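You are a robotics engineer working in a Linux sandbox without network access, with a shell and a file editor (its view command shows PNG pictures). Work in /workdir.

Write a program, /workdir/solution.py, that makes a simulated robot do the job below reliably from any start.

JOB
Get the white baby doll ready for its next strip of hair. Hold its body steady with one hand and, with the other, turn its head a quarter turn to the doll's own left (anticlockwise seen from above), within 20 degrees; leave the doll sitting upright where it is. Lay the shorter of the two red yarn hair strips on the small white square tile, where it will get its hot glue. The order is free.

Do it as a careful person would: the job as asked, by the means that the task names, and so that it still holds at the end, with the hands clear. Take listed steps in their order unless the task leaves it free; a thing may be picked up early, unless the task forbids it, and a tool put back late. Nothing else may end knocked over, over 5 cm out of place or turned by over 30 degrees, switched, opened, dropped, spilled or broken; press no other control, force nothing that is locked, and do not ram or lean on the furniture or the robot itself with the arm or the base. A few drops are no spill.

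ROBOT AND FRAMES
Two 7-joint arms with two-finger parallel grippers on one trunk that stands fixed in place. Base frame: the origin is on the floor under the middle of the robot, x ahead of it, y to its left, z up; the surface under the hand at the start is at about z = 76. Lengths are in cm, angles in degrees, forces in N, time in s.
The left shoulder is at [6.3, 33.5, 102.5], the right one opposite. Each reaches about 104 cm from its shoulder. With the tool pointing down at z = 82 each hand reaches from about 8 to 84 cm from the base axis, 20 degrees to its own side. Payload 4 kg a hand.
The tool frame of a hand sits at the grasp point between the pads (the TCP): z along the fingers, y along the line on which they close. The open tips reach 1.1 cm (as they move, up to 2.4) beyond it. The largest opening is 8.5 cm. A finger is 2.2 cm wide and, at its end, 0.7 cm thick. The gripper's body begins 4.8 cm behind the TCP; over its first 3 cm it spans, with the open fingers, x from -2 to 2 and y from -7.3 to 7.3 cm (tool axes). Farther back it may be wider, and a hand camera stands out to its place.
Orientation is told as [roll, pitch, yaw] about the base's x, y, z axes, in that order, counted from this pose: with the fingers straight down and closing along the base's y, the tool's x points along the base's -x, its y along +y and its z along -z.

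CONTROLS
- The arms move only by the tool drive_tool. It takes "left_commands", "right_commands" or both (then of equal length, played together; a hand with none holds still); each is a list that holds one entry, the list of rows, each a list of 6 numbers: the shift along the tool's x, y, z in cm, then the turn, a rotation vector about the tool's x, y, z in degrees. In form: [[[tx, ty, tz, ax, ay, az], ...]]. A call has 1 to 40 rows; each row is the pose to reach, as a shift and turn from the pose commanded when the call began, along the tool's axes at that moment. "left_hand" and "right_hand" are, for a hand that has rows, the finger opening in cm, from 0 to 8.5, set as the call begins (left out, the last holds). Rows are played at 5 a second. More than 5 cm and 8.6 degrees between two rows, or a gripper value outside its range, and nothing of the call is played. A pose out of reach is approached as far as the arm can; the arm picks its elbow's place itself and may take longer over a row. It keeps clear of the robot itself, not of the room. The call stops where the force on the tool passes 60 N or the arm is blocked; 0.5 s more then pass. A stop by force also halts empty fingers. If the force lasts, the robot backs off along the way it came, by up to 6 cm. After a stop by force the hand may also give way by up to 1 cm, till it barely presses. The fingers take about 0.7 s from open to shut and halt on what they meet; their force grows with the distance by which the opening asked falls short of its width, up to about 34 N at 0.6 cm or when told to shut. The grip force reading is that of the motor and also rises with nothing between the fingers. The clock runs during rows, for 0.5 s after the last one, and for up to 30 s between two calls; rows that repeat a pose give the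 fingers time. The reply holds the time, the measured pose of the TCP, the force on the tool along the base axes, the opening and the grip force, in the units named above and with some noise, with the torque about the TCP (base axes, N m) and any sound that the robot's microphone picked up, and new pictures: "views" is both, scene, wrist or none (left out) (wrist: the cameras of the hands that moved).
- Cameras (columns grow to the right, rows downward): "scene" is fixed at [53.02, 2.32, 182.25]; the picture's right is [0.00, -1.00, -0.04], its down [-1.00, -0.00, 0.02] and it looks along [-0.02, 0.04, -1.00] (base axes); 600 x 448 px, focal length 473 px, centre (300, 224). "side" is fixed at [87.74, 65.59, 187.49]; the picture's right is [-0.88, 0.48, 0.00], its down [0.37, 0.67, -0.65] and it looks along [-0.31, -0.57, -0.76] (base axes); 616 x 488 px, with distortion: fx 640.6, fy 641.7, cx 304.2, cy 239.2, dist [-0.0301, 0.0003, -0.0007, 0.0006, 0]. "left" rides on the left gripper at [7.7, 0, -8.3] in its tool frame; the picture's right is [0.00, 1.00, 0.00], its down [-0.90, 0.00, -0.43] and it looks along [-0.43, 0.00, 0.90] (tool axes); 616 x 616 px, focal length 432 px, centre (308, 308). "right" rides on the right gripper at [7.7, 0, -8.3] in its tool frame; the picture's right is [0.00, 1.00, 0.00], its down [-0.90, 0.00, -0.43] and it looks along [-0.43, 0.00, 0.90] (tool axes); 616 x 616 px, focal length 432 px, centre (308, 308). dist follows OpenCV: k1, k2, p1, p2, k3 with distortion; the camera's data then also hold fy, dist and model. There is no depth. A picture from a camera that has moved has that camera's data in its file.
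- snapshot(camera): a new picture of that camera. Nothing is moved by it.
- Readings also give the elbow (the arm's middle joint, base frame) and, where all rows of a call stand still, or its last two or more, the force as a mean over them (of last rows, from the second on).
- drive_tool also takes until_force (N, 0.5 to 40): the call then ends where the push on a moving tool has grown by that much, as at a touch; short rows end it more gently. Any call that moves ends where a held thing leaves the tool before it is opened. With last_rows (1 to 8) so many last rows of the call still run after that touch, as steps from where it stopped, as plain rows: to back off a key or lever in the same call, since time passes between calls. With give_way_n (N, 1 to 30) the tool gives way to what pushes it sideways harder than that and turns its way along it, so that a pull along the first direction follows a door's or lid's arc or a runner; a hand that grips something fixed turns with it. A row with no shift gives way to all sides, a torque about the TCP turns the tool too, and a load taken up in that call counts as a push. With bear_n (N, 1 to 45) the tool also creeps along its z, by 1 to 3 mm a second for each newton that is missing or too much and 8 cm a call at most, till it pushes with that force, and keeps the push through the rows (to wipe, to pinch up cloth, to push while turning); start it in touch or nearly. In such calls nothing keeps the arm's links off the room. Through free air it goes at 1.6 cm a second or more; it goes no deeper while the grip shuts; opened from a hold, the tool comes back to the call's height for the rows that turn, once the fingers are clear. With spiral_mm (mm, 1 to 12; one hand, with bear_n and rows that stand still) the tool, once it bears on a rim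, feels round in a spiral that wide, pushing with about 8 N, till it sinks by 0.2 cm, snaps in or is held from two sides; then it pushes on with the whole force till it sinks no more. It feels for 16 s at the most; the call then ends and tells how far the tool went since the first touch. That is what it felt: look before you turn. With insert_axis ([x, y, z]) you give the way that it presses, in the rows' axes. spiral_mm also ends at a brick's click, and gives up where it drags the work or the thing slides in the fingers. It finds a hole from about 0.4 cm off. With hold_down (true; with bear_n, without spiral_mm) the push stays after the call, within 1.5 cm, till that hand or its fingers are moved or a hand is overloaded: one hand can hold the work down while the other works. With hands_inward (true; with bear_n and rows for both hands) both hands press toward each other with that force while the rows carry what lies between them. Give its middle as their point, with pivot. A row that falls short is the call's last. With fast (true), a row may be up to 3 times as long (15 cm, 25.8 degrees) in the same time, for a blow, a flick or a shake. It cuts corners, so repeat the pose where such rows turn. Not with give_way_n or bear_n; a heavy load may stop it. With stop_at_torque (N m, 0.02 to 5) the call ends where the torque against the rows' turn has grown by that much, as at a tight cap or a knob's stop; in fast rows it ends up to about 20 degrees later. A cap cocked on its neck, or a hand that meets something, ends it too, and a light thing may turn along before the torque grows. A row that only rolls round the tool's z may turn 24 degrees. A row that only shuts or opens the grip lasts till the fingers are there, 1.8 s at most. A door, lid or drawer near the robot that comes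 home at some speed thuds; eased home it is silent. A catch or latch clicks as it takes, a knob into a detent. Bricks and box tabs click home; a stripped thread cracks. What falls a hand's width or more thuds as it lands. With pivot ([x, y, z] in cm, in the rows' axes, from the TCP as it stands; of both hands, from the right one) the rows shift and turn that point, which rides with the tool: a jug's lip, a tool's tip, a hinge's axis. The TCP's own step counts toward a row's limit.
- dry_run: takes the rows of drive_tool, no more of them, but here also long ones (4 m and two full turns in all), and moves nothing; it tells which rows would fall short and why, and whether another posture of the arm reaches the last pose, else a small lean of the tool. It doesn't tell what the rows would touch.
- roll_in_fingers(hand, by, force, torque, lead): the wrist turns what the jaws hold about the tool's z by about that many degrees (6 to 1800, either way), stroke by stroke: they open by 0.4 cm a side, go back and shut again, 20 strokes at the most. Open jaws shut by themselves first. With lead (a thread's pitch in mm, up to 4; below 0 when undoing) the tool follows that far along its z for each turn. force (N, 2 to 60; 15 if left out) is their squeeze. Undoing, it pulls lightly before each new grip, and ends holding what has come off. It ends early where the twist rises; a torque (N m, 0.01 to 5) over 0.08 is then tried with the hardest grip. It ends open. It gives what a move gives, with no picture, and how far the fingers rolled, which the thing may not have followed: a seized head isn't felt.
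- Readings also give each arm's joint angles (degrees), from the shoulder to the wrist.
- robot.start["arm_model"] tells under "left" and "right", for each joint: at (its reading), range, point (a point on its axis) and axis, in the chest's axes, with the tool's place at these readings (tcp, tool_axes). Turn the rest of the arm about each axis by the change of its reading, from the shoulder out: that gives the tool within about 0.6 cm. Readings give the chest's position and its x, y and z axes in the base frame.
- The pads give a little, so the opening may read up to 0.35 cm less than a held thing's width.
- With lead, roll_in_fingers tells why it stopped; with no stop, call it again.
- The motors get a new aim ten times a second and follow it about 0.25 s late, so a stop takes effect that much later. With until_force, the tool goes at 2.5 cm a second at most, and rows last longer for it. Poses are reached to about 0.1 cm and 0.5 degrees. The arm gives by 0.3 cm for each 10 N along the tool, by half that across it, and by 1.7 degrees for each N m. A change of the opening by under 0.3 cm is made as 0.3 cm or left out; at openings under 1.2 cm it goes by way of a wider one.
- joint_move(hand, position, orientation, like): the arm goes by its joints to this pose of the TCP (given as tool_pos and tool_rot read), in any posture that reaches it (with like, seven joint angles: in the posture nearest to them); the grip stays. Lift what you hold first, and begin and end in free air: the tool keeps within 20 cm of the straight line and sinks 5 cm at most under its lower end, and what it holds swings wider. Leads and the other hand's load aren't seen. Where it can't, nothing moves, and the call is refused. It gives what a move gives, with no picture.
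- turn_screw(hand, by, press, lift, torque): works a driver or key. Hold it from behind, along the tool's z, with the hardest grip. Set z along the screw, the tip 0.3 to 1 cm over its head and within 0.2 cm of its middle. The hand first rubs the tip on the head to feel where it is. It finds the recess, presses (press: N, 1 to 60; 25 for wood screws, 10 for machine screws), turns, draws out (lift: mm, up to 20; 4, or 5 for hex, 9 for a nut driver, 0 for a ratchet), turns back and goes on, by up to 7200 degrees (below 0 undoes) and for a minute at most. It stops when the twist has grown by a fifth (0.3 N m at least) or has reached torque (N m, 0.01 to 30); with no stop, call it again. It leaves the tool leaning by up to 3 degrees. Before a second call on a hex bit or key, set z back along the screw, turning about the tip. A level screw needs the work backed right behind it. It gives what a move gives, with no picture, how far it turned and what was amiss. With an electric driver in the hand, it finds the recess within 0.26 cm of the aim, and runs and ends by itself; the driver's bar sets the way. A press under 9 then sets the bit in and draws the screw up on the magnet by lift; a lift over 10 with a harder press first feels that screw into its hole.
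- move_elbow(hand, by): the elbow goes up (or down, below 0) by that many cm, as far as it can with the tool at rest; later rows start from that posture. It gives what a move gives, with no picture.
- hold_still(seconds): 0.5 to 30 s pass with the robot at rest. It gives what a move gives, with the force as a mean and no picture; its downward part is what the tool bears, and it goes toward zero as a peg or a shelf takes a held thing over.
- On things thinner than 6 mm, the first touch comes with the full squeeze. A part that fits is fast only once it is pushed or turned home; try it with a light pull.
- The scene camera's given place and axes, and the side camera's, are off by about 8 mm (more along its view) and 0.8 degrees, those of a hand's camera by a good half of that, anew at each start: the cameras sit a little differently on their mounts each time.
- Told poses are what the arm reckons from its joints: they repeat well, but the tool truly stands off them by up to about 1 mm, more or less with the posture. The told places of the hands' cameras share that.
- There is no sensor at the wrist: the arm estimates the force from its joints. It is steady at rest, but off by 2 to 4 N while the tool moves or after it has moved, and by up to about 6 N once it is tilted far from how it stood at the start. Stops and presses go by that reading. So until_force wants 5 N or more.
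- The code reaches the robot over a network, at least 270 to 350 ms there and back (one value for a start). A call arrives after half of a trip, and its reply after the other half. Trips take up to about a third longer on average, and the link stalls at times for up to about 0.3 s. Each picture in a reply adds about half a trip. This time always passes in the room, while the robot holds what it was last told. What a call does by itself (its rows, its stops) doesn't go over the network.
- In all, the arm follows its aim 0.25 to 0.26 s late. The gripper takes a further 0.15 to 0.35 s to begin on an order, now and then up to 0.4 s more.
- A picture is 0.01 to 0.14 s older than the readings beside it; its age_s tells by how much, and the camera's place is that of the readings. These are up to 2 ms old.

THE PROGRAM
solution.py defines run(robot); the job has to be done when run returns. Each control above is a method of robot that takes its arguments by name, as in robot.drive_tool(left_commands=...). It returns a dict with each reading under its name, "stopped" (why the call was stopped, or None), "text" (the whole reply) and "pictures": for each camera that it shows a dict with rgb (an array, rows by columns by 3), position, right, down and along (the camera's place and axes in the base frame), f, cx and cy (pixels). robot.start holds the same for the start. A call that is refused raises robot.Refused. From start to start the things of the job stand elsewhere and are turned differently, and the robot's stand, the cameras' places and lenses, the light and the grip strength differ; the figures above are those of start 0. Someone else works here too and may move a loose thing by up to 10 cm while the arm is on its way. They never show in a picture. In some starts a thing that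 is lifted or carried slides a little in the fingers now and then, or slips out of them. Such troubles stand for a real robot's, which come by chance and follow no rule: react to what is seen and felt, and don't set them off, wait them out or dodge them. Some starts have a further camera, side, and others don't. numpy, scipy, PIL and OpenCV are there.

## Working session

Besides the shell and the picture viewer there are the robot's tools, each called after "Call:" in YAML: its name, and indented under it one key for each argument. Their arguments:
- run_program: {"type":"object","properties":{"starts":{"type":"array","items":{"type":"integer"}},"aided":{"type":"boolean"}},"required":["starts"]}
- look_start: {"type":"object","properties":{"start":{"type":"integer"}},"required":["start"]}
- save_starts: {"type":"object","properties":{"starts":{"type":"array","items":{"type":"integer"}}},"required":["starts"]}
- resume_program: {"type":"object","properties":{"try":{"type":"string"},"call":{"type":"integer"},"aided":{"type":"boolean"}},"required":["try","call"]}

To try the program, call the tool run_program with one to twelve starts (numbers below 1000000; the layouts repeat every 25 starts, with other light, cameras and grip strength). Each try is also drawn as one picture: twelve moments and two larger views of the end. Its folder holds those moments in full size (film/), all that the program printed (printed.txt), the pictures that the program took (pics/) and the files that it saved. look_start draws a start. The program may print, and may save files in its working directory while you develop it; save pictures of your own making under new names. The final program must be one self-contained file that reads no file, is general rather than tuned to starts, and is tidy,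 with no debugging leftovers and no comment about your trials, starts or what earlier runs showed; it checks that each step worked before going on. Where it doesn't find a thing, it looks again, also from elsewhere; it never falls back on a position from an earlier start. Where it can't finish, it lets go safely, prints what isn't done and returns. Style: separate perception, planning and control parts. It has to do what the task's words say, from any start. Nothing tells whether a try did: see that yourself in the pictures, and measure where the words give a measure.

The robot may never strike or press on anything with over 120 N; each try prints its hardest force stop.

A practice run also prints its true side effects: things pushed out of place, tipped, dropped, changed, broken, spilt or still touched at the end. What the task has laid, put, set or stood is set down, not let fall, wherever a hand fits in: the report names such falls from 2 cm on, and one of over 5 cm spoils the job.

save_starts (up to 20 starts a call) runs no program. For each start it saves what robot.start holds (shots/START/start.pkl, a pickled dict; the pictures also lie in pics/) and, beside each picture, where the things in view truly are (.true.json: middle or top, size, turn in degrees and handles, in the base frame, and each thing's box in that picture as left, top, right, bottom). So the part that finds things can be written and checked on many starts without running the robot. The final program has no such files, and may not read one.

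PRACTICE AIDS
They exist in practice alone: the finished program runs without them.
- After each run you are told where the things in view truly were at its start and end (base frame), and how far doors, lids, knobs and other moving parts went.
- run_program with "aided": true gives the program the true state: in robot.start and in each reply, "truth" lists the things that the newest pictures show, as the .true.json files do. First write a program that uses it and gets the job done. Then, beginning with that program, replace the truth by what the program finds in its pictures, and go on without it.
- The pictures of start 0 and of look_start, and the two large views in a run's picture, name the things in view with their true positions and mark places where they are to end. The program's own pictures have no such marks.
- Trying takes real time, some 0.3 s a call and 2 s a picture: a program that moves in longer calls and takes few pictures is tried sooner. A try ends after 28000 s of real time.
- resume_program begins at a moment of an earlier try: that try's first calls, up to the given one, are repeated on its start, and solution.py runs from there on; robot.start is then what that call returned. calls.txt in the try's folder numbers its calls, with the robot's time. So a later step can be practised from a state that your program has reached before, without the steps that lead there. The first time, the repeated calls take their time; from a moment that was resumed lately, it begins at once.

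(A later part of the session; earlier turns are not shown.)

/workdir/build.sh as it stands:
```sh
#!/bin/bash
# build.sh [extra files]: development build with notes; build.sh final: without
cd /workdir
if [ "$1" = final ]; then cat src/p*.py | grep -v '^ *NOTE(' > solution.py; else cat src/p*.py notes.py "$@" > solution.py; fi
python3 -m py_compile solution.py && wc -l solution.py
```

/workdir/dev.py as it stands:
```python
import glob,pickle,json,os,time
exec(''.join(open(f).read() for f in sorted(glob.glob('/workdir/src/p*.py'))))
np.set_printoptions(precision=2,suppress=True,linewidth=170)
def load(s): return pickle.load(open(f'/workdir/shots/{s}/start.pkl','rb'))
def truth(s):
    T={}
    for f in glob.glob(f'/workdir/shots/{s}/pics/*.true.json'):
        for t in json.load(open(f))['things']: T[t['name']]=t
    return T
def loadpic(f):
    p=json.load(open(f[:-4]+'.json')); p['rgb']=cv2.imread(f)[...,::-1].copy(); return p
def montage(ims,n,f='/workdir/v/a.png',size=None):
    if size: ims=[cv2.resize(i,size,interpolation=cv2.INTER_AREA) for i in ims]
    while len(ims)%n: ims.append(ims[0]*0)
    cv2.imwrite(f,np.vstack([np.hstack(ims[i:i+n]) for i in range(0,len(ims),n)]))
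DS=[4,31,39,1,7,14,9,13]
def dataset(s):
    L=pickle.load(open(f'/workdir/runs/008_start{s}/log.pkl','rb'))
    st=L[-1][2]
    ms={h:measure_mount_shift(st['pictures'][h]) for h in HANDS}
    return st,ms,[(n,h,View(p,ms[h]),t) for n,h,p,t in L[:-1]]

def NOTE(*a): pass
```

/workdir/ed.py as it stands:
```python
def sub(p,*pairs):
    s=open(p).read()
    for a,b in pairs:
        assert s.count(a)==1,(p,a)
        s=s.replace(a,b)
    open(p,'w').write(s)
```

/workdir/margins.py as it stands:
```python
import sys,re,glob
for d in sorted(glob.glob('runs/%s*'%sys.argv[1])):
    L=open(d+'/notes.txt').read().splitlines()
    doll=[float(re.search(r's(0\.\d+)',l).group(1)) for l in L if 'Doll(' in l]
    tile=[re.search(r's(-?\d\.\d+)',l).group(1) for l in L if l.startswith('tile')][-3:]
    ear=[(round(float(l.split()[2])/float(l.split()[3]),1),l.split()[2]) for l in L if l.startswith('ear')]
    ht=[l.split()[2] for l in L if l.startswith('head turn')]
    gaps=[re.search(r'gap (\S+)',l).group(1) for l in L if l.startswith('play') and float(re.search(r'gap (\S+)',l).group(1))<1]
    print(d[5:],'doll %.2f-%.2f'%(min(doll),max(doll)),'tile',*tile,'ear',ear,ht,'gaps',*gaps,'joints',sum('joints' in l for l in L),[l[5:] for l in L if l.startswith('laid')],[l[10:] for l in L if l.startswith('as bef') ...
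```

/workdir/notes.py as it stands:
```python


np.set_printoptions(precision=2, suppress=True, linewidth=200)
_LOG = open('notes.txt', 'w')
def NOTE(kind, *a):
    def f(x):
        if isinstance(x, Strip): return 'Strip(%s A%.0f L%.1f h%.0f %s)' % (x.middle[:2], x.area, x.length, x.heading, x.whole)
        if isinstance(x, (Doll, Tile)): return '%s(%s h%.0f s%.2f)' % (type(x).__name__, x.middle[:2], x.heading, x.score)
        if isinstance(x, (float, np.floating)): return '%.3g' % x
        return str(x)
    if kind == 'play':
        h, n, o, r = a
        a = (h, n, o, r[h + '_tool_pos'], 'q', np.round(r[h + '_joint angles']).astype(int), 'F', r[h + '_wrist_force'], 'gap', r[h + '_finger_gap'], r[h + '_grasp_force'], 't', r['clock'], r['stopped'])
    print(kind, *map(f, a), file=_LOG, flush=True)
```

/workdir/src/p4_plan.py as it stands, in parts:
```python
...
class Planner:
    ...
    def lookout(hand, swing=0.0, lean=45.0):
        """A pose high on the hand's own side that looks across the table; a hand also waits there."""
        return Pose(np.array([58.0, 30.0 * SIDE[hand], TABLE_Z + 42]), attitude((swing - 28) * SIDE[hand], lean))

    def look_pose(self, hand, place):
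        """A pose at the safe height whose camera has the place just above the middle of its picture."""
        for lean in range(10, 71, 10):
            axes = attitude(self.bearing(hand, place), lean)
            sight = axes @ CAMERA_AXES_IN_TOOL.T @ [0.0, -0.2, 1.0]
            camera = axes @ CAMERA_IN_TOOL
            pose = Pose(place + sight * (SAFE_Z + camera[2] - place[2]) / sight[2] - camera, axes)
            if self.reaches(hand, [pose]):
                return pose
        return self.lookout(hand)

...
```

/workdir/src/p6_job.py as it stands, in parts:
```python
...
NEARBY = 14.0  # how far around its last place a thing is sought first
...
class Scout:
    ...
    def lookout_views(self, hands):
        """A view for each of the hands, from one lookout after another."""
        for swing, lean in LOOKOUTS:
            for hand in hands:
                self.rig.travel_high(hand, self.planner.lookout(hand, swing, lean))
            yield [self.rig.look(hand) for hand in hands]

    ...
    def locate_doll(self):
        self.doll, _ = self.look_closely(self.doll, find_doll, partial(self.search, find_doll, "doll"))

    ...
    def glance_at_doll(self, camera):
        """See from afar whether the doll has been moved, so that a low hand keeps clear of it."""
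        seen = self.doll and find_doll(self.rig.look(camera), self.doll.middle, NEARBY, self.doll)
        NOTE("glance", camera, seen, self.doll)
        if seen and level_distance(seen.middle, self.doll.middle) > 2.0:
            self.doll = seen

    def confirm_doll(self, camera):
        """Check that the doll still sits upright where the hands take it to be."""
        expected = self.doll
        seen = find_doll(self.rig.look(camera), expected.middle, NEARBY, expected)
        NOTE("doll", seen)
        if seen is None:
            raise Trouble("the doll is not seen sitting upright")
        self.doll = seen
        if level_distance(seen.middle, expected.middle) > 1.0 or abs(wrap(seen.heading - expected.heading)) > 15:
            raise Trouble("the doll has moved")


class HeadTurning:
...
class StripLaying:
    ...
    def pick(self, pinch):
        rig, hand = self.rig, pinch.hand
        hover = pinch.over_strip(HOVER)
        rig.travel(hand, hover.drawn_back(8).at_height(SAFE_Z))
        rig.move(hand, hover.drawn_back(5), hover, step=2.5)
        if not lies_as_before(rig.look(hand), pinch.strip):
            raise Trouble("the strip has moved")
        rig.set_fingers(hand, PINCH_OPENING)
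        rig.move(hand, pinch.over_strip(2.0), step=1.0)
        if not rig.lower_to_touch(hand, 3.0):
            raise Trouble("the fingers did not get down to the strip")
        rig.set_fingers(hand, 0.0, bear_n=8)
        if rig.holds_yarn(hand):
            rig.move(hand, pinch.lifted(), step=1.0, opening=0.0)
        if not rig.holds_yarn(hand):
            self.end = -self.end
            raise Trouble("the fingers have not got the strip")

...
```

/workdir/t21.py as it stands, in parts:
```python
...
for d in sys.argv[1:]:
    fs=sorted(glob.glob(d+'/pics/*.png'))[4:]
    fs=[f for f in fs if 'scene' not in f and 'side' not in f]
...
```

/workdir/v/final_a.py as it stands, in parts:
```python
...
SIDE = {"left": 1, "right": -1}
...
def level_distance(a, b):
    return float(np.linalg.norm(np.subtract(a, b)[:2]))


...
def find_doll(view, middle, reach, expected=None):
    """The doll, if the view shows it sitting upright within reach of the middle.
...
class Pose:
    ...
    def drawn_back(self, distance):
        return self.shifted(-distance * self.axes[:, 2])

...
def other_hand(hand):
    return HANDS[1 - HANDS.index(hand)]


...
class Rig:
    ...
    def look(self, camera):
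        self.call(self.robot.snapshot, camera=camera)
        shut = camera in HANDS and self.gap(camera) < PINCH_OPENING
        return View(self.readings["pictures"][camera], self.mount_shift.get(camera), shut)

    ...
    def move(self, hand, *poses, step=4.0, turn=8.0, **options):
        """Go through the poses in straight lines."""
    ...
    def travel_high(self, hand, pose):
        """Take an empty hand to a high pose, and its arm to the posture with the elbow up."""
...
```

```bash
cd /workdir && grep -H '^glance' runs/020_*/notes.txt | sed 's#runs/020_##;s#/notes.txt##'; python3 margins.py 020; python3 - <<'EOF'
from dev import *
ims=[]
for d in sorted(glob.glob('runs/020_*')):
    fs=sorted(glob.glob(d+'/pics/*.png'))
    for f in fs[-3:]:
        im=cv2.imread(f)
        if f==fs[-1]: im=im[90:340,183:433]
        im=cv2.resize(im,(260,260),interpolation=cv2.INTER_AREA)
        cv2.putText(im,d[-3:]+' '+os.path.basename(f)[:-4],(5,18),0,0.6,(255,0,0),2); ims.append(im)
montage(ims,6)
EOF
```

```text
start127:glance right Doll([ 53.75 -10.2 ] h-1 s0.32) Doll([ 53.9 -10.2] h0 s0.47)
start128:glance left None Doll([ 59.25 -19.85] h-1 s0.48)
start129:glance right Doll([ 59.05 -15.55] h1 s0.46) Doll([ 58.95 -15.05] h-2 s0.51)
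start130:glance right None Doll([ 53.95 -10.2 ] h0 s0.50)
start131:glance right None Doll([53.95 -4.9 ] h-2 s0.48)
start132:glance right Doll([64.6  -0.05] h1 s0.47) Doll([64.2  -0.05] h-1 s0.45)
start133:glance right Doll([ 54.35 -10.55] h-1 s0.36) Doll([ 54.2  -10.35] h-2 s0.50)
start134:glance left None Doll([ 59.1 -15.3] h0 s0.48)
020_start127 doll 0.32-0.51 tile 0.83 0.91 0.65 ear [(5.3, '0.0502')] ['87'] gaps 0.27 0.27 0.27 0.27 joints 3 ['[ 0.08  0.03 -0.3 ] 0.943'] ['41.6 1']
020_start128 doll 0.44-0.50 tile 0.92 0.92 0.67 ear [(4.8, '0.047')] ['92'] gaps 0.2 0.2 0.2 0.2 joints 1 ['[-0.09 -0.3  -0.3 ] 0.925'] ['41.4 1']
020_start129 doll 0.46-0.53 tile 0.91 0.84 0.79 ear [(7.4, '0.0511')] ['89.7'] gaps 0.32 0.21 0.21 0.21 joints 3 ['[ 0.9   0.45 -0.3 ] 0.908'] ['42.6 1']
020_start130 doll 0.47-0.50 tile 0.89 0.89 0.61 ear [(4.7, '0.0476')] ['89.1'] gaps 0.29 0.29 0.29 0.29 joints 3 ['[ 0.08  0.15 -0.3 ] 0.941'] ['41.6 1']
020_start131 doll 0.46-0.49 tile 0.88 0.89 0.82 ear [(8.3, '0.0506')] ['93.5'] gaps 0.2 0.2 0.2 0.2 joints 3 ['[ 0.72  0.09 -0.3 ] 0.841'] ['41.6 1']
020_start132 doll 0.41-0.48 tile 0.88 0.83 0.79 ear [(5.4, '0.0418')] ['90'] gaps 0.27 0.27 0.27 0.27 joints 2 ['[ 0.94  0.06 -0.3 ] 0.912'] ['40.4 1']
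020_start133 doll 0.36-0.51 tile 0.85 0.91 0.69 ear [(5.5, '0.0461')] ['89.5'] gaps 0.36 0.32 0.32 0.32 joints 2 ['[ 1.2  -0.29 -0.3 ] 0.901'] ['42.8 1']
020_start134 doll 0.46-0.48 tile 0.85 0.89 0.60 ear [(8.0, '0.0442')] ['87'] gaps 0.2 0.2 0.17 0.17 joints 2 ['[ 0.01  0.29 -0.3 ] 0.941'] ['41.9 1']
```

View /workdir/v/a.png

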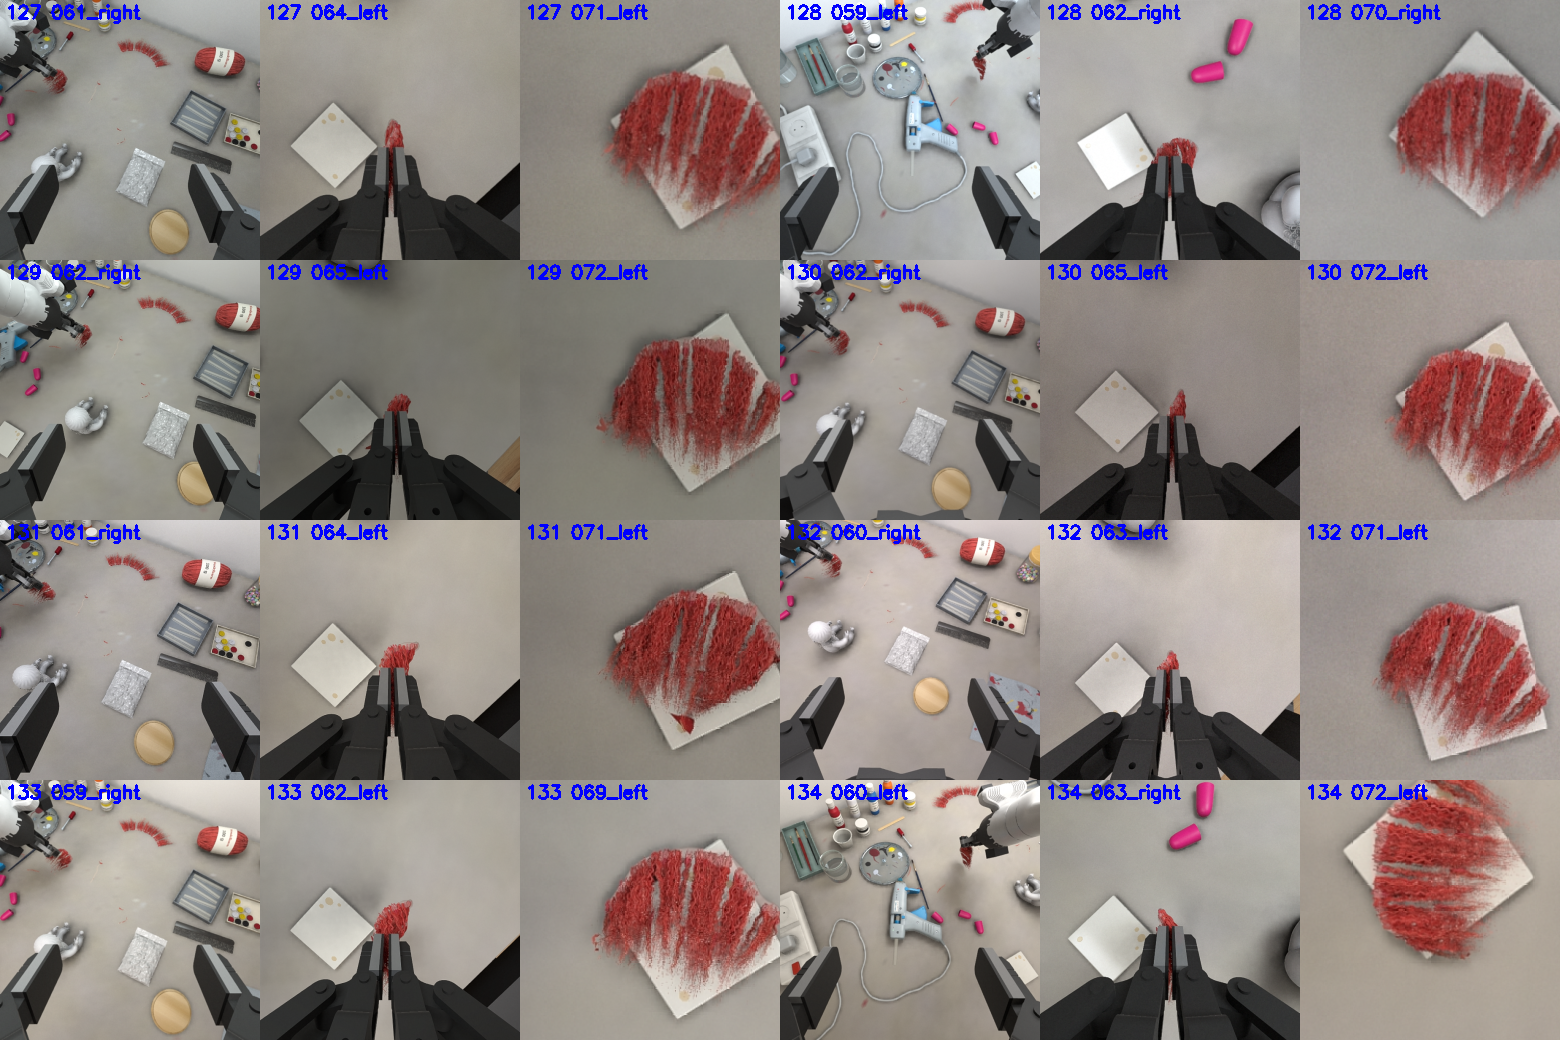

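```bash
cd /workdir && cp v/p6_before_glance.py src/p6_job.py && python3 - <<'EOF'
from ed import sub
sub('src/p6_job.py',
('''    def confirm_doll(self, camera):
''','''    def glance_at_doll(self, hand):
        """Have a waiting hand see whether the doll was moved, so that the working hand keeps clear of it."""
        for [view] in self.lookout_views([hand]):
            seen = find_doll(view, self.doll.middle, NEARBY, self.doll)
            NOTE("glance", hand, seen, self.doll)
            if seen:
                if level_distance(seen.middle, self.doll.middle) > 2.0:
                    self.doll = seen
                return

    def confirm_doll(self, camera):
'''),
('''        rig.move(hand, hover.drawn_back(5), hover, step=2.5)
''','''        rig.move(hand, hover.drawn_back(5), hover, step=2.5)
        if self.scout.doll:
            self.scout.glance_at_doll(other_hand(hand))
'''))
EOF
cat faults.py | head -40; cat > f6.py <<'EOF'

# fault: the remembered doll is 8 cm off when the strip's turn comes
HeadTurning.attempt = lambda self: self.scout.locate_doll()
_attempt = StripLaying.attempt
def _shifted(self):
    if self.open_strip is None:
        self.scout.doll = replace(self.scout.doll, middle=self.scout.doll.middle + [4, -7, 0], heading=20.0)
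    _attempt(self)
StripLaying.attempt = _shifted
EOF
./build.sh f6.py
```

```text
# fault injection (development only), chosen by the start's doll place
def _once(cls, name, before, nth=1):
    old = getattr(cls, name); n = [0]
    def new(self, *a, **k):
        n[0] += 1
        if n[0] == nth:
            r = before(self, *a, **k)
            if r is not None: return r
        return old(self, *a, **k)
    setattr(cls, name, new)
def _drop(share):
    def f(self, pinch):
        rig, h = self.rig, pinch.hand
        way = self.planner.plan_laying(pinch, self.scout.tile, self.scout.doll)
        rig.move(h, pose_between(h, rig.pose(h), way[0], share), step=2.0)
        rig.set_fingers(h, 3.0); rig.set_fingers(h, 0.0)
        print('FAULT dropped; empty gap', rig.gap(h))
    return f
def _underturn(self, plan):
    global QUARTER_TURN
    QUARTER_TURN = 65.0; HeadTurning.turn_head(self, plan); QUARTER_TURN = 90.0
    print('FAULT underturn'); return True
def _shift_tile(d):
    def f(self, pinch):
        self.scout.tile = replace(self.scout.tile, middle=self.scout.tile.middle + [*d, 0]); print('FAULT tile')
    return f
def _shift_doll(d):
    def f(self, plan):
        self.scout.doll = replace(self.scout.doll, middle=self.scout.doll.middle + [*d, 0]); print('FAULT doll')
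    return f
1189 solution.py
```

Call:
run_program:
  starts: [128,130,134]
  aided: true

```text
start 128: the program ran to its end; ended at 98 s after 36 calls; force stops 0; side effects: none; picture: runs/021_start128/film.png
truly, at the start (base frame, cm): baby doll middle [58.8, -20.0, 79.5], turned -90.0 degrees; doll head middle [59.0, -20.0, 86.0], turned to -0.0 degrees (shut 0.0, open 90.0); yarn hair strip middle [80.3, -6.4, 76.1], its own corners [[79.2, -0.8, 76.1], [77.0, -9.3, 76.1], [83.5, -9.0, 76.1], [84.0, -3.3, 76.1]], 100% lying open; drip tile middle [45.0, -2.0, 76.3], turned -90.0 degrees; doll right arm middle [60.6, -23.5, 80.5], turned to -0.0 degrees (shut 0.0, open 60.0); doll left arm middle [60.6, -16.5, 80.5], turned to -0.0 degrees (shut 0.0, open 60.0); doll right leg middle [61.9, -22.6, 77.1], turned to -0.0 degrees (shut 0.0, open 80.0); silicone finger cap middle [59.8, 0.7, 76.7], turned 161.0 degrees; doll left leg middle [61.9, -17.5, 77.1], turned to -0.0 degrees (shut 0.0, open 80.0); silicone finger cap middle [65.0, 2.3, 76.7], turned -137.0 degrees; moss bag middle [67.9, -41.0, 77.0]; silicone finger cap middle [68.0, 10.1, 76.7], turned -161.0 degrees; display base middle [60.0, -53.5, 76.6], turned -90.0 degrees; glue gun switch middle [72.3, 19.4, 79.5], slid to 0.8 (shut 0.0, open 0.8); loaded glue stick middle [68.3, 23.6, 77.7], slid to 0.0 (shut 0.0, open 11.0); glue gun trigger middle [71.3, 14.9, 77.7], turned to -0.0 degrees (shut 0.0, open 17.0)
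truly, at the end (base frame, cm): baby doll middle [58.8, -20.0, 79.5], turned -90.0 degrees; doll head middle [59.0, -20.0, 86.0], turned to -0.0 degrees (shut 0.0, open 90.0); yarn hair strip middle [44.4, -2.3, 76.8], its own corners [[39.6, -0.9, 76.7], [45.0, -6.5, 76.7], [48.3, -0.8, 76.7], [43.7, 2.5, 76.6]], 100% lying open; drip tile middle [45.0, -2.0, 76.3], turned -90.0 degrees; doll right arm middle [60.6, -23.5, 80.5], turned to -0.0 degrees (shut 0.0, open 60.0); doll left arm middle [60.6, -16.5, 80.5], turned to -0.0 degrees (shut 0.0, open 60.0); doll right leg middle [61.9, -22.6, 77.1], turned to -0.0 degrees (shut 0.0, open 80.0); loaded glue stick middle [68.3, 23.6, 77.7], slid to 0.0 (shut 0.0, open 11.0); glue gun switch middle [72.3, 19.4, 79.5], slid to 0.8 (shut 0.0, open 0.8); doll left leg middle [61.9, -17.5, 77.1], turned to -0.0 degrees (shut 0.0, open 80.0); moss bag middle [67.9, -41.0, 77.0]; glue gun cord middle [65.4, 42.3, 76.6]; hot glue gun middle [72.9, 14.2, 77.7], turned -30.0 degrees; glue gun trigger middle [71.3, 14.9, 77.7], turned to -0.0 degrees (shut 0.0, open 17.0)
truly, parts that move: doll head turns from 0 (shut) to 90 (open) degrees: -0 at the start, -0 to -0 on the way, -0 at the end; doll right arm turns from 0 (shut) to 60 (open) degrees: -0 at the start, -0 to -0 on the way, -0 at the end; doll left arm turns from 0 (shut) to 60 (open) degrees: -0 at the start, -0 to -0 on the way, -0 at the end; doll right leg turns from 0 (shut) to 80 (open) degrees: -0 at the start, -0 to -0 on the way, -0 at the end; doll left leg turns from 0 (shut) to 80 (open) degrees: -0 at the start, -0 to -0 on the way, -0 at the end; glue gun switch slides from 0 (shut) to 8 (open) mm: 8 at the start, 8 to 8 on the way, 8 at the end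; loaded glue stick slides from 0 (shut) to 110 (open) mm: 0 at the start, 0 to 0 on the way, 0 at the end; glue gun trigger turns from 0 (shut) to 17 (open) degrees: -0 at the start, -0 to -0 on the way, -0 at the end
Done: the head is turned and the shorter strip lies on the tile.

start 130: the program ran to its end; ended at 95 s after 33 calls; force stops 0; side effects: none; picture: runs/021_start130/film.png
truly, at the start (base frame, cm): baby doll middle [53.8, -10.0, 79.5], turned -90.0 degrees; doll head middle [54.0, -10.0, 86.0], turned to -0.0 degrees (shut 0.0, open 90.0); yarn hair strip middle [75.3, 3.6, 76.1], its own corners [[74.2, 9.2, 76.1], [72.0, 0.7, 76.1], [78.5, 1.0, 76.1], [79.0, 6.7, 76.1]], 100% lying open; drip tile middle [40.0, 8.0, 76.3], turned -90.0 degrees; silicone finger cap middle [54.8, 10.7, 76.7], turned 161.0 degrees
truly, at the end (base frame, cm): baby doll middle [53.8, -10.0, 79.5], turned -90.0 degrees; doll head middle [54.0, -10.0, 86.0], turned to -0.0 degrees (shut 0.0, open 90.0); yarn hair strip middle [39.8, 8.3, 76.8], its own corners [[41.9, 13.1, 77.2], [35.6, 7.7, 76.7], [41.2, 4.4, 76.7], [44.6, 8.8, 77.1]], 100% lying open; drip tile middle [40.0, 8.0, 76.3], turned -90.0 degrees; loaded glue stick middle [63.3, 33.6, 77.7], slid to 0.0 (shut 0.0, open 11.0); doll right arm middle [55.6, -13.5, 80.5], turned to -0.0 degrees (shut 0.0, open 60.0); hot glue gun middle [67.9, 24.2, 77.7], turned -30.0 degrees; glue gun trigger middle [66.3, 24.9, 77.7], turned to -0.0 degrees (shut 0.0, open 17.0); moss bag middle [62.9, -31.0, 77.0]; silicone finger cap middle [63.0, 20.1, 76.7], turned -161.0 degrees; display base middle [55.0, -43.5, 76.6], turned -90.0 degrees; glue gun stand middle [73.7, 22.5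, 77.7], turned to 0.0 degrees (shut 70.0, open 0.0); doll left arm middle [55.6, -6.5, 80.5], turned to -0.0 degrees (shut 0.0, open 60.0); doll right leg middle [56.9, -12.6, 77.1], turned to -0.0 degrees (shut 0.0, open 80.0); glue trimming middle [70.2, -21.2, 76.1], its own corners [[68.8, -20.0, 76.1], [70.3, -21.8, 76.1], [71.4, -22.0, 76.1], [71.5, -21.3, 76.1]], 100% lying open; silicone finger cap middle [60.0, 12.3, 76.7], turned -137.0 degrees
truly, parts that move: doll head turns from 0 (shut) to 90 (open) degrees: -0 at the start, -0 to -0 on the way, -0 at the end; glue gun switch slides from 0 (shut) to 8 (open) mm: 8 at the start, 8 to 8 on the way, 8 at the end; loaded glue stick slides from 0 (shut) to 110 (open) mm: 0 at the start, 0 to 0 on the way, 0 at the end; glue gun trigger turns from 0 (shut) to 17 (open) degrees: -0 at the start, -0 to -0 on the way, -0 at the end; glue gun stand turns from 70 (shut) to 0 (open) degrees: 0 at the start, 0 to 0 on the way, 0 at the end; doll right arm turns from 0 (shut) to 60 (open) degrees: -0 at the start, -0 to -0 on the way, -0 at the end; doll left arm turns from 0 (shut) to 60 (open) degrees: -0 at the start, -0 to -0 on the way, -0 at the end; doll right leg turns from 0 (shut) to 80 (open) degrees: -0 at the start, -0 to -0 on the way, -0 at the end
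Done: the head is turned and the shorter strip lies on the tile.

start 134: the program ran to its end; ended at 96 s after 34 calls; force stops 0; side effects: none; picture: runs/021_start134/film.png
truly, at the start (base frame, cm): baby doll middle [58.8, -15.0, 79.5], turned -90.0 degrees; doll head middle [59.0, -15.0, 86.0], turned to -0.0 degrees (shut 0.0, open 90.0); yarn hair strip middle [80.3, -1.4, 76.1], its own corners [[79.2, 4.2, 76.1], [77.0, -4.3, 76.1], [83.5, -4.0, 76.1], [84.0, 1.7, 76.1]], 100% lying open; drip tile middle [45.0, 3.0, 76.3], turned -90.0 degrees; silicone finger cap middle [59.8, 5.7, 76.7], turned 161.0 degrees; silicone finger cap middle [65.0, 7.3, 76.7], turned -137.0 degrees; doll left arm middle [60.6, -11.5, 80.5], turned to -0.0 degrees (shut 0.0, open 60.0); silicone finger cap middle [68.0, 15.1, 76.7], turned -161.0 degrees; glue gun trigger middle [71.3, 19.9, 77.7], turned to -0.0 degrees (shut 0.0, open 17.0); glue gun switch middle [72.3, 24.4, 79.5], slid to 0.8 (shut 0.0, open 0.8); doll left leg middle [61.9, -12.5, 77.1], turned to -0.0 degrees (shut 0.0, open 80.0); loaded glue stick middle [68.3, 28.6, 77.7], slid to 0.0 (shut 0.0, open 11.0); hot glue gun middle [72.9, 19.2, 77.7], turned -30.0 degrees; doll right arm middle [60.6, -18.5, 80.5], turned to -0.0 degrees (shut 0.0, open 60.0)
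truly, at the end (base frame, cm): baby doll middle [58.8, -15.0, 79.5], turned -90.0 degrees; doll head middle [59.0, -15.0, 86.0], turned to -0.0 degrees (shut 0.0, open 90.0); yarn hair strip middle [45.1, 3.0, 76.8], its own corners [[40.1, 3.6, 76.5], [46.6, -1.0, 76.7], [48.7, 5.2, 76.7], [43.6, 7.5, 77.1]], 100% lying open; drip tile middle [45.0, 3.0, 76.3], turned -90.0 degrees; doll right arm middle [60.6, -18.5, 80.5], turned to -0.0 degrees (shut 0.0, open 60.0); glue gun switch middle [72.3, 24.4, 79.5], slid to 0.8 (shut 0.0, open 0.8); loaded glue stick middle [68.3, 28.6, 77.7], slid to 0.0 (shut 0.0, open 11.0); doll left arm middle [60.6, -11.5, 80.5], turned to -0.0 degrees (shut 0.0, open 60.0); moss bag middle [67.9, -36.0, 77.0]; doll right leg middle [61.9, -17.6, 77.1], turned to -0.0 degrees (shut 0.0, open 80.0); hot glue gun middle [72.9, 19.2, 77.7], turned -30.0 degrees; glue gun trigger middle [71.3, 19.9, 77.7], turned to -0.0 degrees (shut 0.0, open 17.0); doll left leg middle [61.9, -12.5, 77.1], turned to -0.0 degrees (shut 0.0, open 80.0); silicone finger cap middle [68.0, 15.1, 76.7], turned -161.0 degrees
truly, parts that move: doll head turns from 0 (shut) to 90 (open) degrees: -0 at the start, -0 to -0 on the way, -0 at the end; doll left arm turns from 0 (shut) to 60 (open) degrees: -0 at the start, -0 to -0 on the way, -0 at the end; glue gun trigger turns from 0 (shut) to 17 (open) degrees: -0 at the start, -0 to -0 on the way, -0 at the end; glue gun switch slides from 0 (shut) to 8 (open) mm: 8 at the start, 8 to 8 on the way, 8 at the end; doll left leg turns from 0 (shut) to 80 (open) degrees: -0 at the start, -0 to -0 on the way, -0 at the end; loaded glue stick slides from 0 (shut) to 110 (open) mm: 0 at the start, 0 to 0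 on the way, 0 at the end; doll right arm turns from 0 (shut) to 60 (open) degrees: -0 at the start, -0 to -0 on the way, -0 at the end; doll right leg turns from 0 (shut) to 80 (open) degrees: -0 at the start, -0 to -0 on the way, -0 at the end
Done: the head is turned and the shorter strip lies on the tile.
```

```bash
cd /workdir && grep -H '^glance' runs/021_*/notes.txt | sed 's#runs/021_##;s#/notes.txt##'; python3 - <<'EOF'
from dev import *
ims=[]
for d in sorted(glob.glob('runs/021_*')):
    fs=sorted(glob.glob(d+'/pics/*.png'))
    for f in fs[-6:-2]:
        im=cv2.imread(f)
        im=cv2.resize(im,(260,260),interpolation=cv2.INTER_AREA)
        cv2.putText(im,d[-3:]+' '+os.path.basename(f)[:-4],(5,18),0,0.6,(255,0,0),2); ims.append(im)
montage(ims,4)
EOF
```

```text
start128:glance left None Doll([ 63.  -26.9] h20 s0.49)
start128:glance left None Doll([ 63.  -26.9] h20 s0.49)
start128:glance left None Doll([ 63.  -26.9] h20 s0.49)
start128:glance left None Doll([ 63.  -26.9] h20 s0.49)
start130:glance right None Doll([ 57.8  -17.15] h20 s0.49)
start130:glance right Doll([ 53.7  -10.45] h3 s0.49) Doll([ 57.8  -17.15] h20 s0.49)
start134:glance left None Doll([ 62.95 -22.15] h20 s0.47)
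start134:glance left Doll([63.05 -9.55] h-136 s0.30) Doll([ 62.95 -22.15] h20 s0.47)
```

View /workdir/v/a.png

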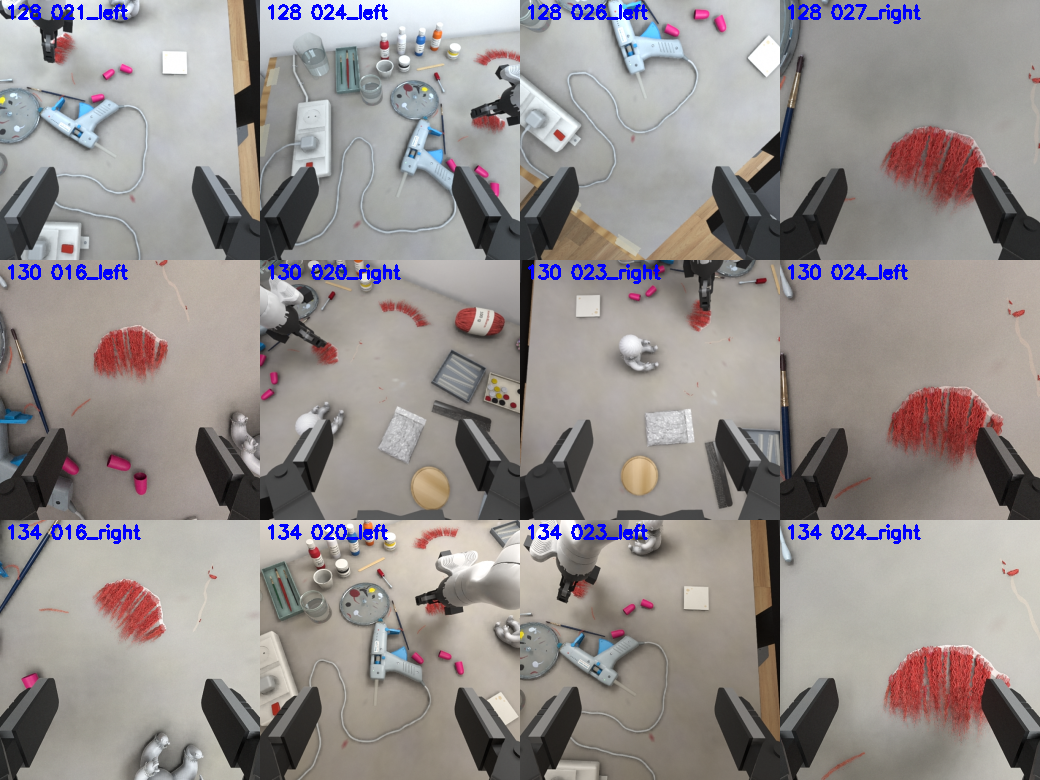

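```bash
cd /workdir && cp v/p6_before_glance.py src/p6_job.py && python3 - <<'EOF'
from ed import sub
sub('src/p4_plan.py',
('''    def look_pose(self, hand, place):
''','''    def watch_pose(self, hand, place):
        """The lookout that looks straight across the table, with the place in the upper half of its picture."""
        _, across, down = self.lookout(hand).position - place
        return self.lookout(hand, -60, 10 + np.degrees(np.arctan2(across * SIDE[hand], down)))

    def look_pose(self, hand, place):
'''))
sub('src/p6_job.py',
('''    def confirm_doll(self, camera):
''','''    def glance_at_doll(self, hand):
        """Have a waiting hand see whether the doll was moved; from afar, only a clear fit is believed."""
        self.rig.travel_high(hand, self.planner.watch_pose(hand, self.doll.middle))
        seen = find_doll(self.rig.look(hand), self.doll.middle, NEARBY, self.doll)
        NOTE("glance", hand, seen, self.doll)
        if seen and seen.score >= 0.38 and level_distance(seen.middle, self.doll.middle) > 2.0:
            self.doll = seen

    def confirm_doll(self, camera):
'''),
('''        rig.move(hand, hover.drawn_back(5), hover, step=2.5)
''','''        rig.move(hand, hover.drawn_back(5), hover, step=2.5)
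        if self.scout.doll:
            self.scout.glance_at_doll(other_hand(hand))
'''))
EOF
./build.sh f6.py
```

```text
1192 solution.py
```

Call:
run_program:
  starts: [128,134,132]
  aided: true

```text
start 128: the program ran to its end; ended at 88 s after 31 calls; force stops 0; side effects: none; picture: runs/022_start128/film.png
truly, at the start (base frame, cm): baby doll middle [58.8, -20.0, 79.5], turned -90.0 degrees; doll head middle [59.0, -20.0, 86.0], turned to -0.0 degrees (shut 0.0, open 90.0); yarn hair strip middle [80.3, -6.4, 76.1], its own corners [[79.2, -0.8, 76.1], [77.0, -9.3, 76.1], [83.5, -9.0, 76.1], [84.0, -3.3, 76.1]], 100% lying open; drip tile middle [45.0, -2.0, 76.3], turned -90.0 degrees; doll right arm middle [60.6, -23.5, 80.5], turned to -0.0 degrees (shut 0.0, open 60.0); doll left arm middle [60.6, -16.5, 80.5], turned to -0.0 degrees (shut 0.0, open 60.0); doll right leg middle [61.9, -22.6, 77.1], turned to -0.0 degrees (shut 0.0, open 80.0); silicone finger cap middle [59.8, 0.7, 76.7], turned 161.0 degrees; doll left leg middle [61.9, -17.5, 77.1], turned to -0.0 degrees (shut 0.0, open 80.0); silicone finger cap middle [65.0, 2.3, 76.7], turned -137.0 degrees; moss bag middle [67.9, -41.0, 77.0]; silicone finger cap middle [68.0, 10.1, 76.7], turned -161.0 degrees; display base middle [60.0, -53.5, 76.6], turned -90.0 degrees; glue gun switch middle [72.3, 19.4, 79.5], slid to 0.8 (shut 0.0, open 0.8); loaded glue stick middle [68.3, 23.6, 77.7], slid to 0.0 (shut 0.0, open 11.0); glue gun trigger middle [71.3, 14.9, 77.7], turned to -0.0 degrees (shut 0.0, open 17.0)
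truly, at the end (base frame, cm): baby doll middle [58.8, -20.0, 79.5], turned -90.0 degrees; doll head middle [59.0, -20.0, 86.0], turned to -0.0 degrees (shut 0.0, open 90.0); yarn hair strip middle [45.0, -2.2, 76.8], its own corners [[40.1, -1.2, 76.5], [46.1, -6.4, 76.7], [48.6, -0.4, 76.7], [43.8, 2.4, 77.0]], 100% lying open; drip tile middle [45.0, -2.0, 76.3], turned -90.0 degrees; doll right arm middle [60.6, -23.5, 80.5], turned to -0.0 degrees (shut 0.0, open 60.0); doll left arm middle [60.6, -16.5, 80.5], turned to -0.0 degrees (shut 0.0, open 60.0); doll right leg middle [61.9, -22.6, 77.1], turned to -0.0 degrees (shut 0.0, open 80.0); loaded glue stick middle [68.3, 23.6, 77.7], slid to 0.0 (shut 0.0, open 11.0); glue gun switch middle [72.3, 19.4, 79.5], slid to 0.8 (shut 0.0, open 0.8); doll left leg middle [61.9, -17.5, 77.1], turned to -0.0 degrees (shut 0.0, open 80.0); moss bag middle [67.9, -41.0, 77.0]; glue gun cord middle [65.4, 42.3, 76.6]; hot glue gun middle [72.9, 14.2, 77.7], turned -30.0 degrees; glue gun trigger middle [71.3, 14.9, 77.7], turned to -0.0 degrees (shut 0.0, open 17.0)
truly, parts that move: doll head turns from 0 (shut) to 90 (open) degrees: -0 at the start, -0 to -0 on the way, -0 at the end; doll right arm turns from 0 (shut) to 60 (open) degrees: -0 at the start, -0 to -0 on the way, -0 at the end; doll left arm turns from 0 (shut) to 60 (open) degrees: -0 at the start, -0 to -0 on the way, -0 at the end; doll right leg turns from 0 (shut) to 80 (open) degrees: -0 at the start, -0 to -0 on the way, -0 at the end; doll left leg turns from 0 (shut) to 80 (open) degrees: -0 at the start, -0 to -0 on the way, -0 at the end; glue gun switch slides from 0 (shut) to 8 (open) mm: 8 at the start, 8 to 8 on the way, 8 at the end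; loaded glue stick slides from 0 (shut) to 110 (open) mm: 0 at the start, 0 to 0 on the way, 0 at the end; glue gun trigger turns from 0 (shut) to 17 (open) degrees: -0 at the start, -0 to -0 on the way, -0 at the end
Done: the head is turned and the shorter strip lies on the tile.

start 134: the program ran to its end; ended at 98 s after 33 calls; force stops 0; side effects: none; picture: runs/022_start134/film.png
truly, at the start (base frame, cm): baby doll middle [58.8, -15.0, 79.5], turned -90.0 degrees; doll head middle [59.0, -15.0, 86.0], turned to -0.0 degrees (shut 0.0, open 90.0); yarn hair strip middle [80.3, -1.4, 76.1], its own corners [[79.2, 4.2, 76.1], [77.0, -4.3, 76.1], [83.5, -4.0, 76.1], [84.0, 1.7, 76.1]], 100% lying open; drip tile middle [45.0, 3.0, 76.3], turned -90.0 degrees; silicone finger cap middle [59.8, 5.7, 76.7], turned 161.0 degrees; silicone finger cap middle [65.0, 7.3, 76.7], turned -137.0 degrees; doll left arm middle [60.6, -11.5, 80.5], turned to -0.0 degrees (shut 0.0, open 60.0); silicone finger cap middle [68.0, 15.1, 76.7], turned -161.0 degrees; glue gun trigger middle [71.3, 19.9, 77.7], turned to -0.0 degrees (shut 0.0, open 17.0); glue gun switch middle [72.3, 24.4, 79.5], slid to 0.8 (shut 0.0, open 0.8); doll left leg middle [61.9, -12.5, 77.1], turned to -0.0 degrees (shut 0.0, open 80.0); loaded glue stick middle [68.3, 28.6, 77.7], slid to 0.0 (shut 0.0, open 11.0); hot glue gun middle [72.9, 19.2, 77.7], turned -30.0 degrees; doll right arm middle [60.6, -18.5, 80.5], turned to -0.0 degrees (shut 0.0, open 60.0)
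truly, at the end (base frame, cm): baby doll middle [58.8, -15.0, 79.5], turned -90.0 degrees; doll head middle [59.0, -15.0, 86.0], turned to -0.0 degrees (shut 0.0, open 90.0); yarn hair strip middle [45.1, 2.9, 76.8], its own corners [[40.0, 3.8, 76.6], [46.4, -1.3, 76.7], [48.7, 4.9, 76.7], [43.7, 7.3, 77.1]], 100% lying open; drip tile middle [45.0, 3.0, 76.3], turned -90.0 degrees; doll right arm middle [60.6, -18.5, 80.5], turned to -0.0 degrees (shut 0.0, open 60.0); glue gun switch middle [72.3, 24.4, 79.5], slid to 0.8 (shut 0.0, open 0.8); loaded glue stick middle [68.3, 28.6, 77.7], slid to 0.0 (shut 0.0, open 11.0); doll left arm middle [60.6, -11.5, 80.5], turned to -0.0 degrees (shut 0.0, open 60.0); moss bag middle [67.9, -36.0, 77.0]; doll right leg middle [61.9, -17.6, 77.1], turned to -0.0 degrees (shut 0.0, open 80.0); hot glue gun middle [72.9, 19.2, 77.7], turned -30.0 degrees; glue gun trigger middle [71.3, 19.9, 77.7], turned to -0.0 degrees (shut 0.0, open 17.0); doll left leg middle [61.9, -12.5, 77.1], turned to -0.0 degrees (shut 0.0, open 80.0); silicone finger cap middle [68.0, 15.1, 76.7], turned -161.0 degrees
truly, parts that move: doll head turns from 0 (shut) to 90 (open) degrees: -0 at the start, -0 to -0 on the way, -0 at the end; doll left arm turns from 0 (shut) to 60 (open) degrees: -0 at the start, -0 to -0 on the way, -0 at the end; glue gun trigger turns from 0 (shut) to 17 (open) degrees: -0 at the start, -0 to -0 on the way, -0 at the end; glue gun switch slides from 0 (shut) to 8 (open) mm: 8 at the start, 8 to 8 on the way, 8 at the end; doll left leg turns from 0 (shut) to 80 (open) degrees: -0 at the start, -0 to -0 on the way, -0 at the end; loaded glue stick slides from 0 (shut) to 110 (open) mm: 0 at the start, 0 to 0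 on the way, 0 at the end; doll right arm turns from 0 (shut) to 60 (open) degrees: -0 at the start, -0 to -0 on the way, -0 at the end; doll right leg turns from 0 (shut) to 80 (open) degrees: -0 at the start, -0 to -0 on the way, -0 at the end
Done: the head is turned and the shorter strip lies on the tile.

start 132: the program ran to its end; ended at 88 s after 31 calls; force stops 0; side effects: none; picture: runs/022_start132/film.png
truly, at the start (base frame, cm): baby doll middle [63.8, 0.0, 79.5], turned -90.0 degrees; doll head middle [64.0, 0.0, 86.0], turned to -0.0 degrees (shut 0.0, open 90.0); yarn hair strip middle [85.3, 13.7, 76.1], its own corners [[84.2, 19.2, 76.1], [82.0, 10.7, 76.1], [88.5, 11.0, 76.1], [89.0, 16.7, 76.1]], 100% lying open; drip tile middle [50.0, 18.0, 76.3], turned -90.0 degrees; doll right arm middle [65.6, -3.5, 80.5], turned to -0.0 degrees (shut 0.0, open 60.0); doll left arm middle [65.6, 3.5, 80.5], turned to -0.0 degrees (shut 0.0, open 60.0); doll right leg middle [66.9, -2.5, 77.1], turned to -0.0 degrees (shut 0.0, open 80.0); doll left leg middle [66.9, 2.5, 77.1], turned to -0.0 degrees (shut 0.0, open 80.0); display base middle [65.0, -33.5, 76.6], turned -90.0 degrees; moss bag middle [72.9, -21.0, 77.0]
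truly, at the end (base frame, cm): baby doll middle [63.8, 0.0, 79.5], turned -90.0 degrees; doll head middle [64.0, 0.0, 86.0], turned to -0.0 degrees (shut 0.0, open 90.0); yarn hair strip middle [49.9, 18.0, 76.8], its own corners [[52.0, 23.0, 77.4], [45.6, 17.2, 76.7], [51.5, 14.2, 76.7], [54.6, 18.9, 77.2]], 100% lying open; drip tile middle [50.0, 18.0, 76.3], turned -90.0 degrees; display base middle [65.0, -33.5, 76.6], turned -90.0 degrees; silicone finger cap middle [64.8, 20.8, 76.7], turned 161.0 degrees; silicone finger cap middle [70.0, 22.3, 76.7], turned -137.0 degrees; silicone finger cap middle [73.0, 30.1, 76.7], turned -161.0 degrees; glue gun switch middle [77.2, 39.4, 79.5], slid to 0.8 (shut 0.0, open 0.8); glue gun trigger middle [76.3, 35.0, 77.7], turned to -0.0 degrees (shut 0.0, open 17.0); moss bag middle [72.9, -21.0, 77.0]
truly, parts that move: doll head turns from 0 (shut) to 90 (open) degrees: -0 at the start, -0 to -0 on the way, -0 at the end; doll right arm turns from 0 (shut) to 60 (open) degrees: -0 at the start, -0 to -0 on the way, -0 at the end; doll left arm turns from 0 (shut) to 60 (open) degrees: -0 at the start, -0 to -0 on the way, -0 at the end; doll right leg turns from 0 (shut) to 80 (open) degrees: -0 at the start, -0 to -0 on the way, -0 at the end; doll left leg turns from 0 (shut) to 80 (open) degrees: -0 at the start, -0 to -0 on the way, -0 at the end; glue gun trigger turns from 0 (shut) to 17 (open) degrees: -0 at the start, -0 to -0 on the way, -0 at the end; glue gun switch slides from 0 (shut) to 8 (open) mm: 8 at the start, 8 to 8 on the way, 8 at the end; loaded glue stick slides from 0 (shut) to 110 (open) mm: 0 at the start, 0 to 0 on the way, 0 at the end
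Done: the head is turned and the shorter strip lies on the tile.
```

```bash
cd /workdir && grep -H '^glance' runs/022_*/notes.txt | sed 's#runs/022_##;s#/notes.txt##'; python3 - <<'EOF'
from dev import *
ims=[]
for d in sorted(glob.glob('runs/022_*')):
    fs=sorted(glob.glob(d+'/pics/*.png'))
    for f in fs[-4:-3]:
        im=cv2.imread(f)
        im=cv2.resize(im,(330,330),interpolation=cv2.INTER_AREA)
        cv2.putText(im,d[-3:]+' '+os.path.basename(f)[:-4],(5,18),0,0.6,(255,0,0),2); ims.append(im)
montage(ims,3)
EOF
```

```text
start128:glance left Doll([ 59.  -19.9] h-2 s0.44) Doll([ 63.05 -26.95] h20 s0.50)
start132:glance right Doll([64.4   0.05] h2 s0.50) Doll([67.95 -7.1 ] h20 s0.47)
start134:glance left Doll([ 58.75 -14.65] h-2 s0.43) Doll([ 62.95 -22.15] h20 s0.46)
```

View /workdir/v/a.png

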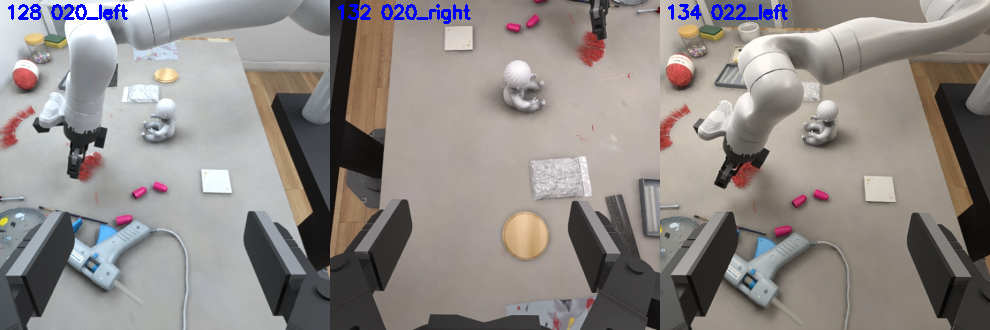

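```bash
cd /workdir && ./build.sh final && cp solution.py v/final_b.py; awk 'length>120' solution.py; grep -n -i -E 'NOTE\(|open\(|truth|pickle|debug|trial|TODO' solution.py; python3 -m pyflakes solution.py 2>&1 | head; grep -n '#' solution.py | cut -c1-150
```

```text
1157 solution.py
python3.13: No module named pyflakes
59:# =============================================================================
60:# Perception
61:# =============================================================================
195:# --- The doll ----------------------------------------------------------------
199:    middle: np.ndarray  # the point of the table under its neck
200:    heading: float  # the way its legs point
207:# The doll's shape as chains of balls: (ahead, left, up, radius) from its foot.
335:# --- The tile and the strips -------------------------------------------------
343:    middle: np.ndarray  # of its top face
344:    heading: float  # of one of its edges
350:    cells: np.ndarray  # the points of the table that it covers
352:    heading: float  # along its length
353:    whole: bool  # no part of it is out of sight
489:# =============================================================================
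490:# Planning
491:# =============================================================================
493:SAFE_Z = TABLE_Z + 17.0  # a hand at this height passes over the doll
494:HIGH_Z = TABLE_Z + 28.0  # from this height on an arm may swing by its joints
495:HOVER = 4.0  # how high over the strip the last look at it is taken
497:ARM_SPAN = (28.0, 72.0)  # how near to and how far from its shoulder a wrist gets
499:TIP_IN_TOOL = np.array([-1.1, 0.0, 2.3])  # the lowest corner of a leaning hand's shut fingers
501:# The hand's shape as balls: (x, y, z, radius) in its tool frame.
509:    axes: np.ndarray  # the tool's x, y and z as columns
590:    swing: float  # of the holding hand round the doll, where it can't get straight behind it
591:    lean: float  # of the turning hand, where it can't reach straight down
592:    toward: float  # the heading of that lean halfway through the turn
617:    toward: float  # the heading of the hand's lean
619:    end: int  # 1 for the end that the strip's heading points to, -1 for the other
620:    hang: float  # how far the strip will hang down from the fingers
756:# =============================================================================
757:# Control
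758:# =============================================================================
760:FINGERS_DOWN = np.diag([-1.0, 1.0, -1.0])  # the tool axes from which the robot counts its angles
799:    # --- Moving ---
854:    # --- Gripping ---
887:# =============================================================================
888:# The job
889:# =============================================================================
893:NEARBY = 14.0  # how far around its last place a thing is sought first
894:LOOKOUTS = ((0, 45), (-60, 35), (20, 52), (-20, 15))  # swing and lean of each
910:        self.length_limit = 2 * TILE_SIDE  # set between the two strips' lengths once both are seen
1001:        self.turn = 0.0  # of the head so far
1066:        self.open_strip = None  # as it looked before it was touched
1067:        self.end = -1  # by which to take it: the wider end first, the other after a miss
```

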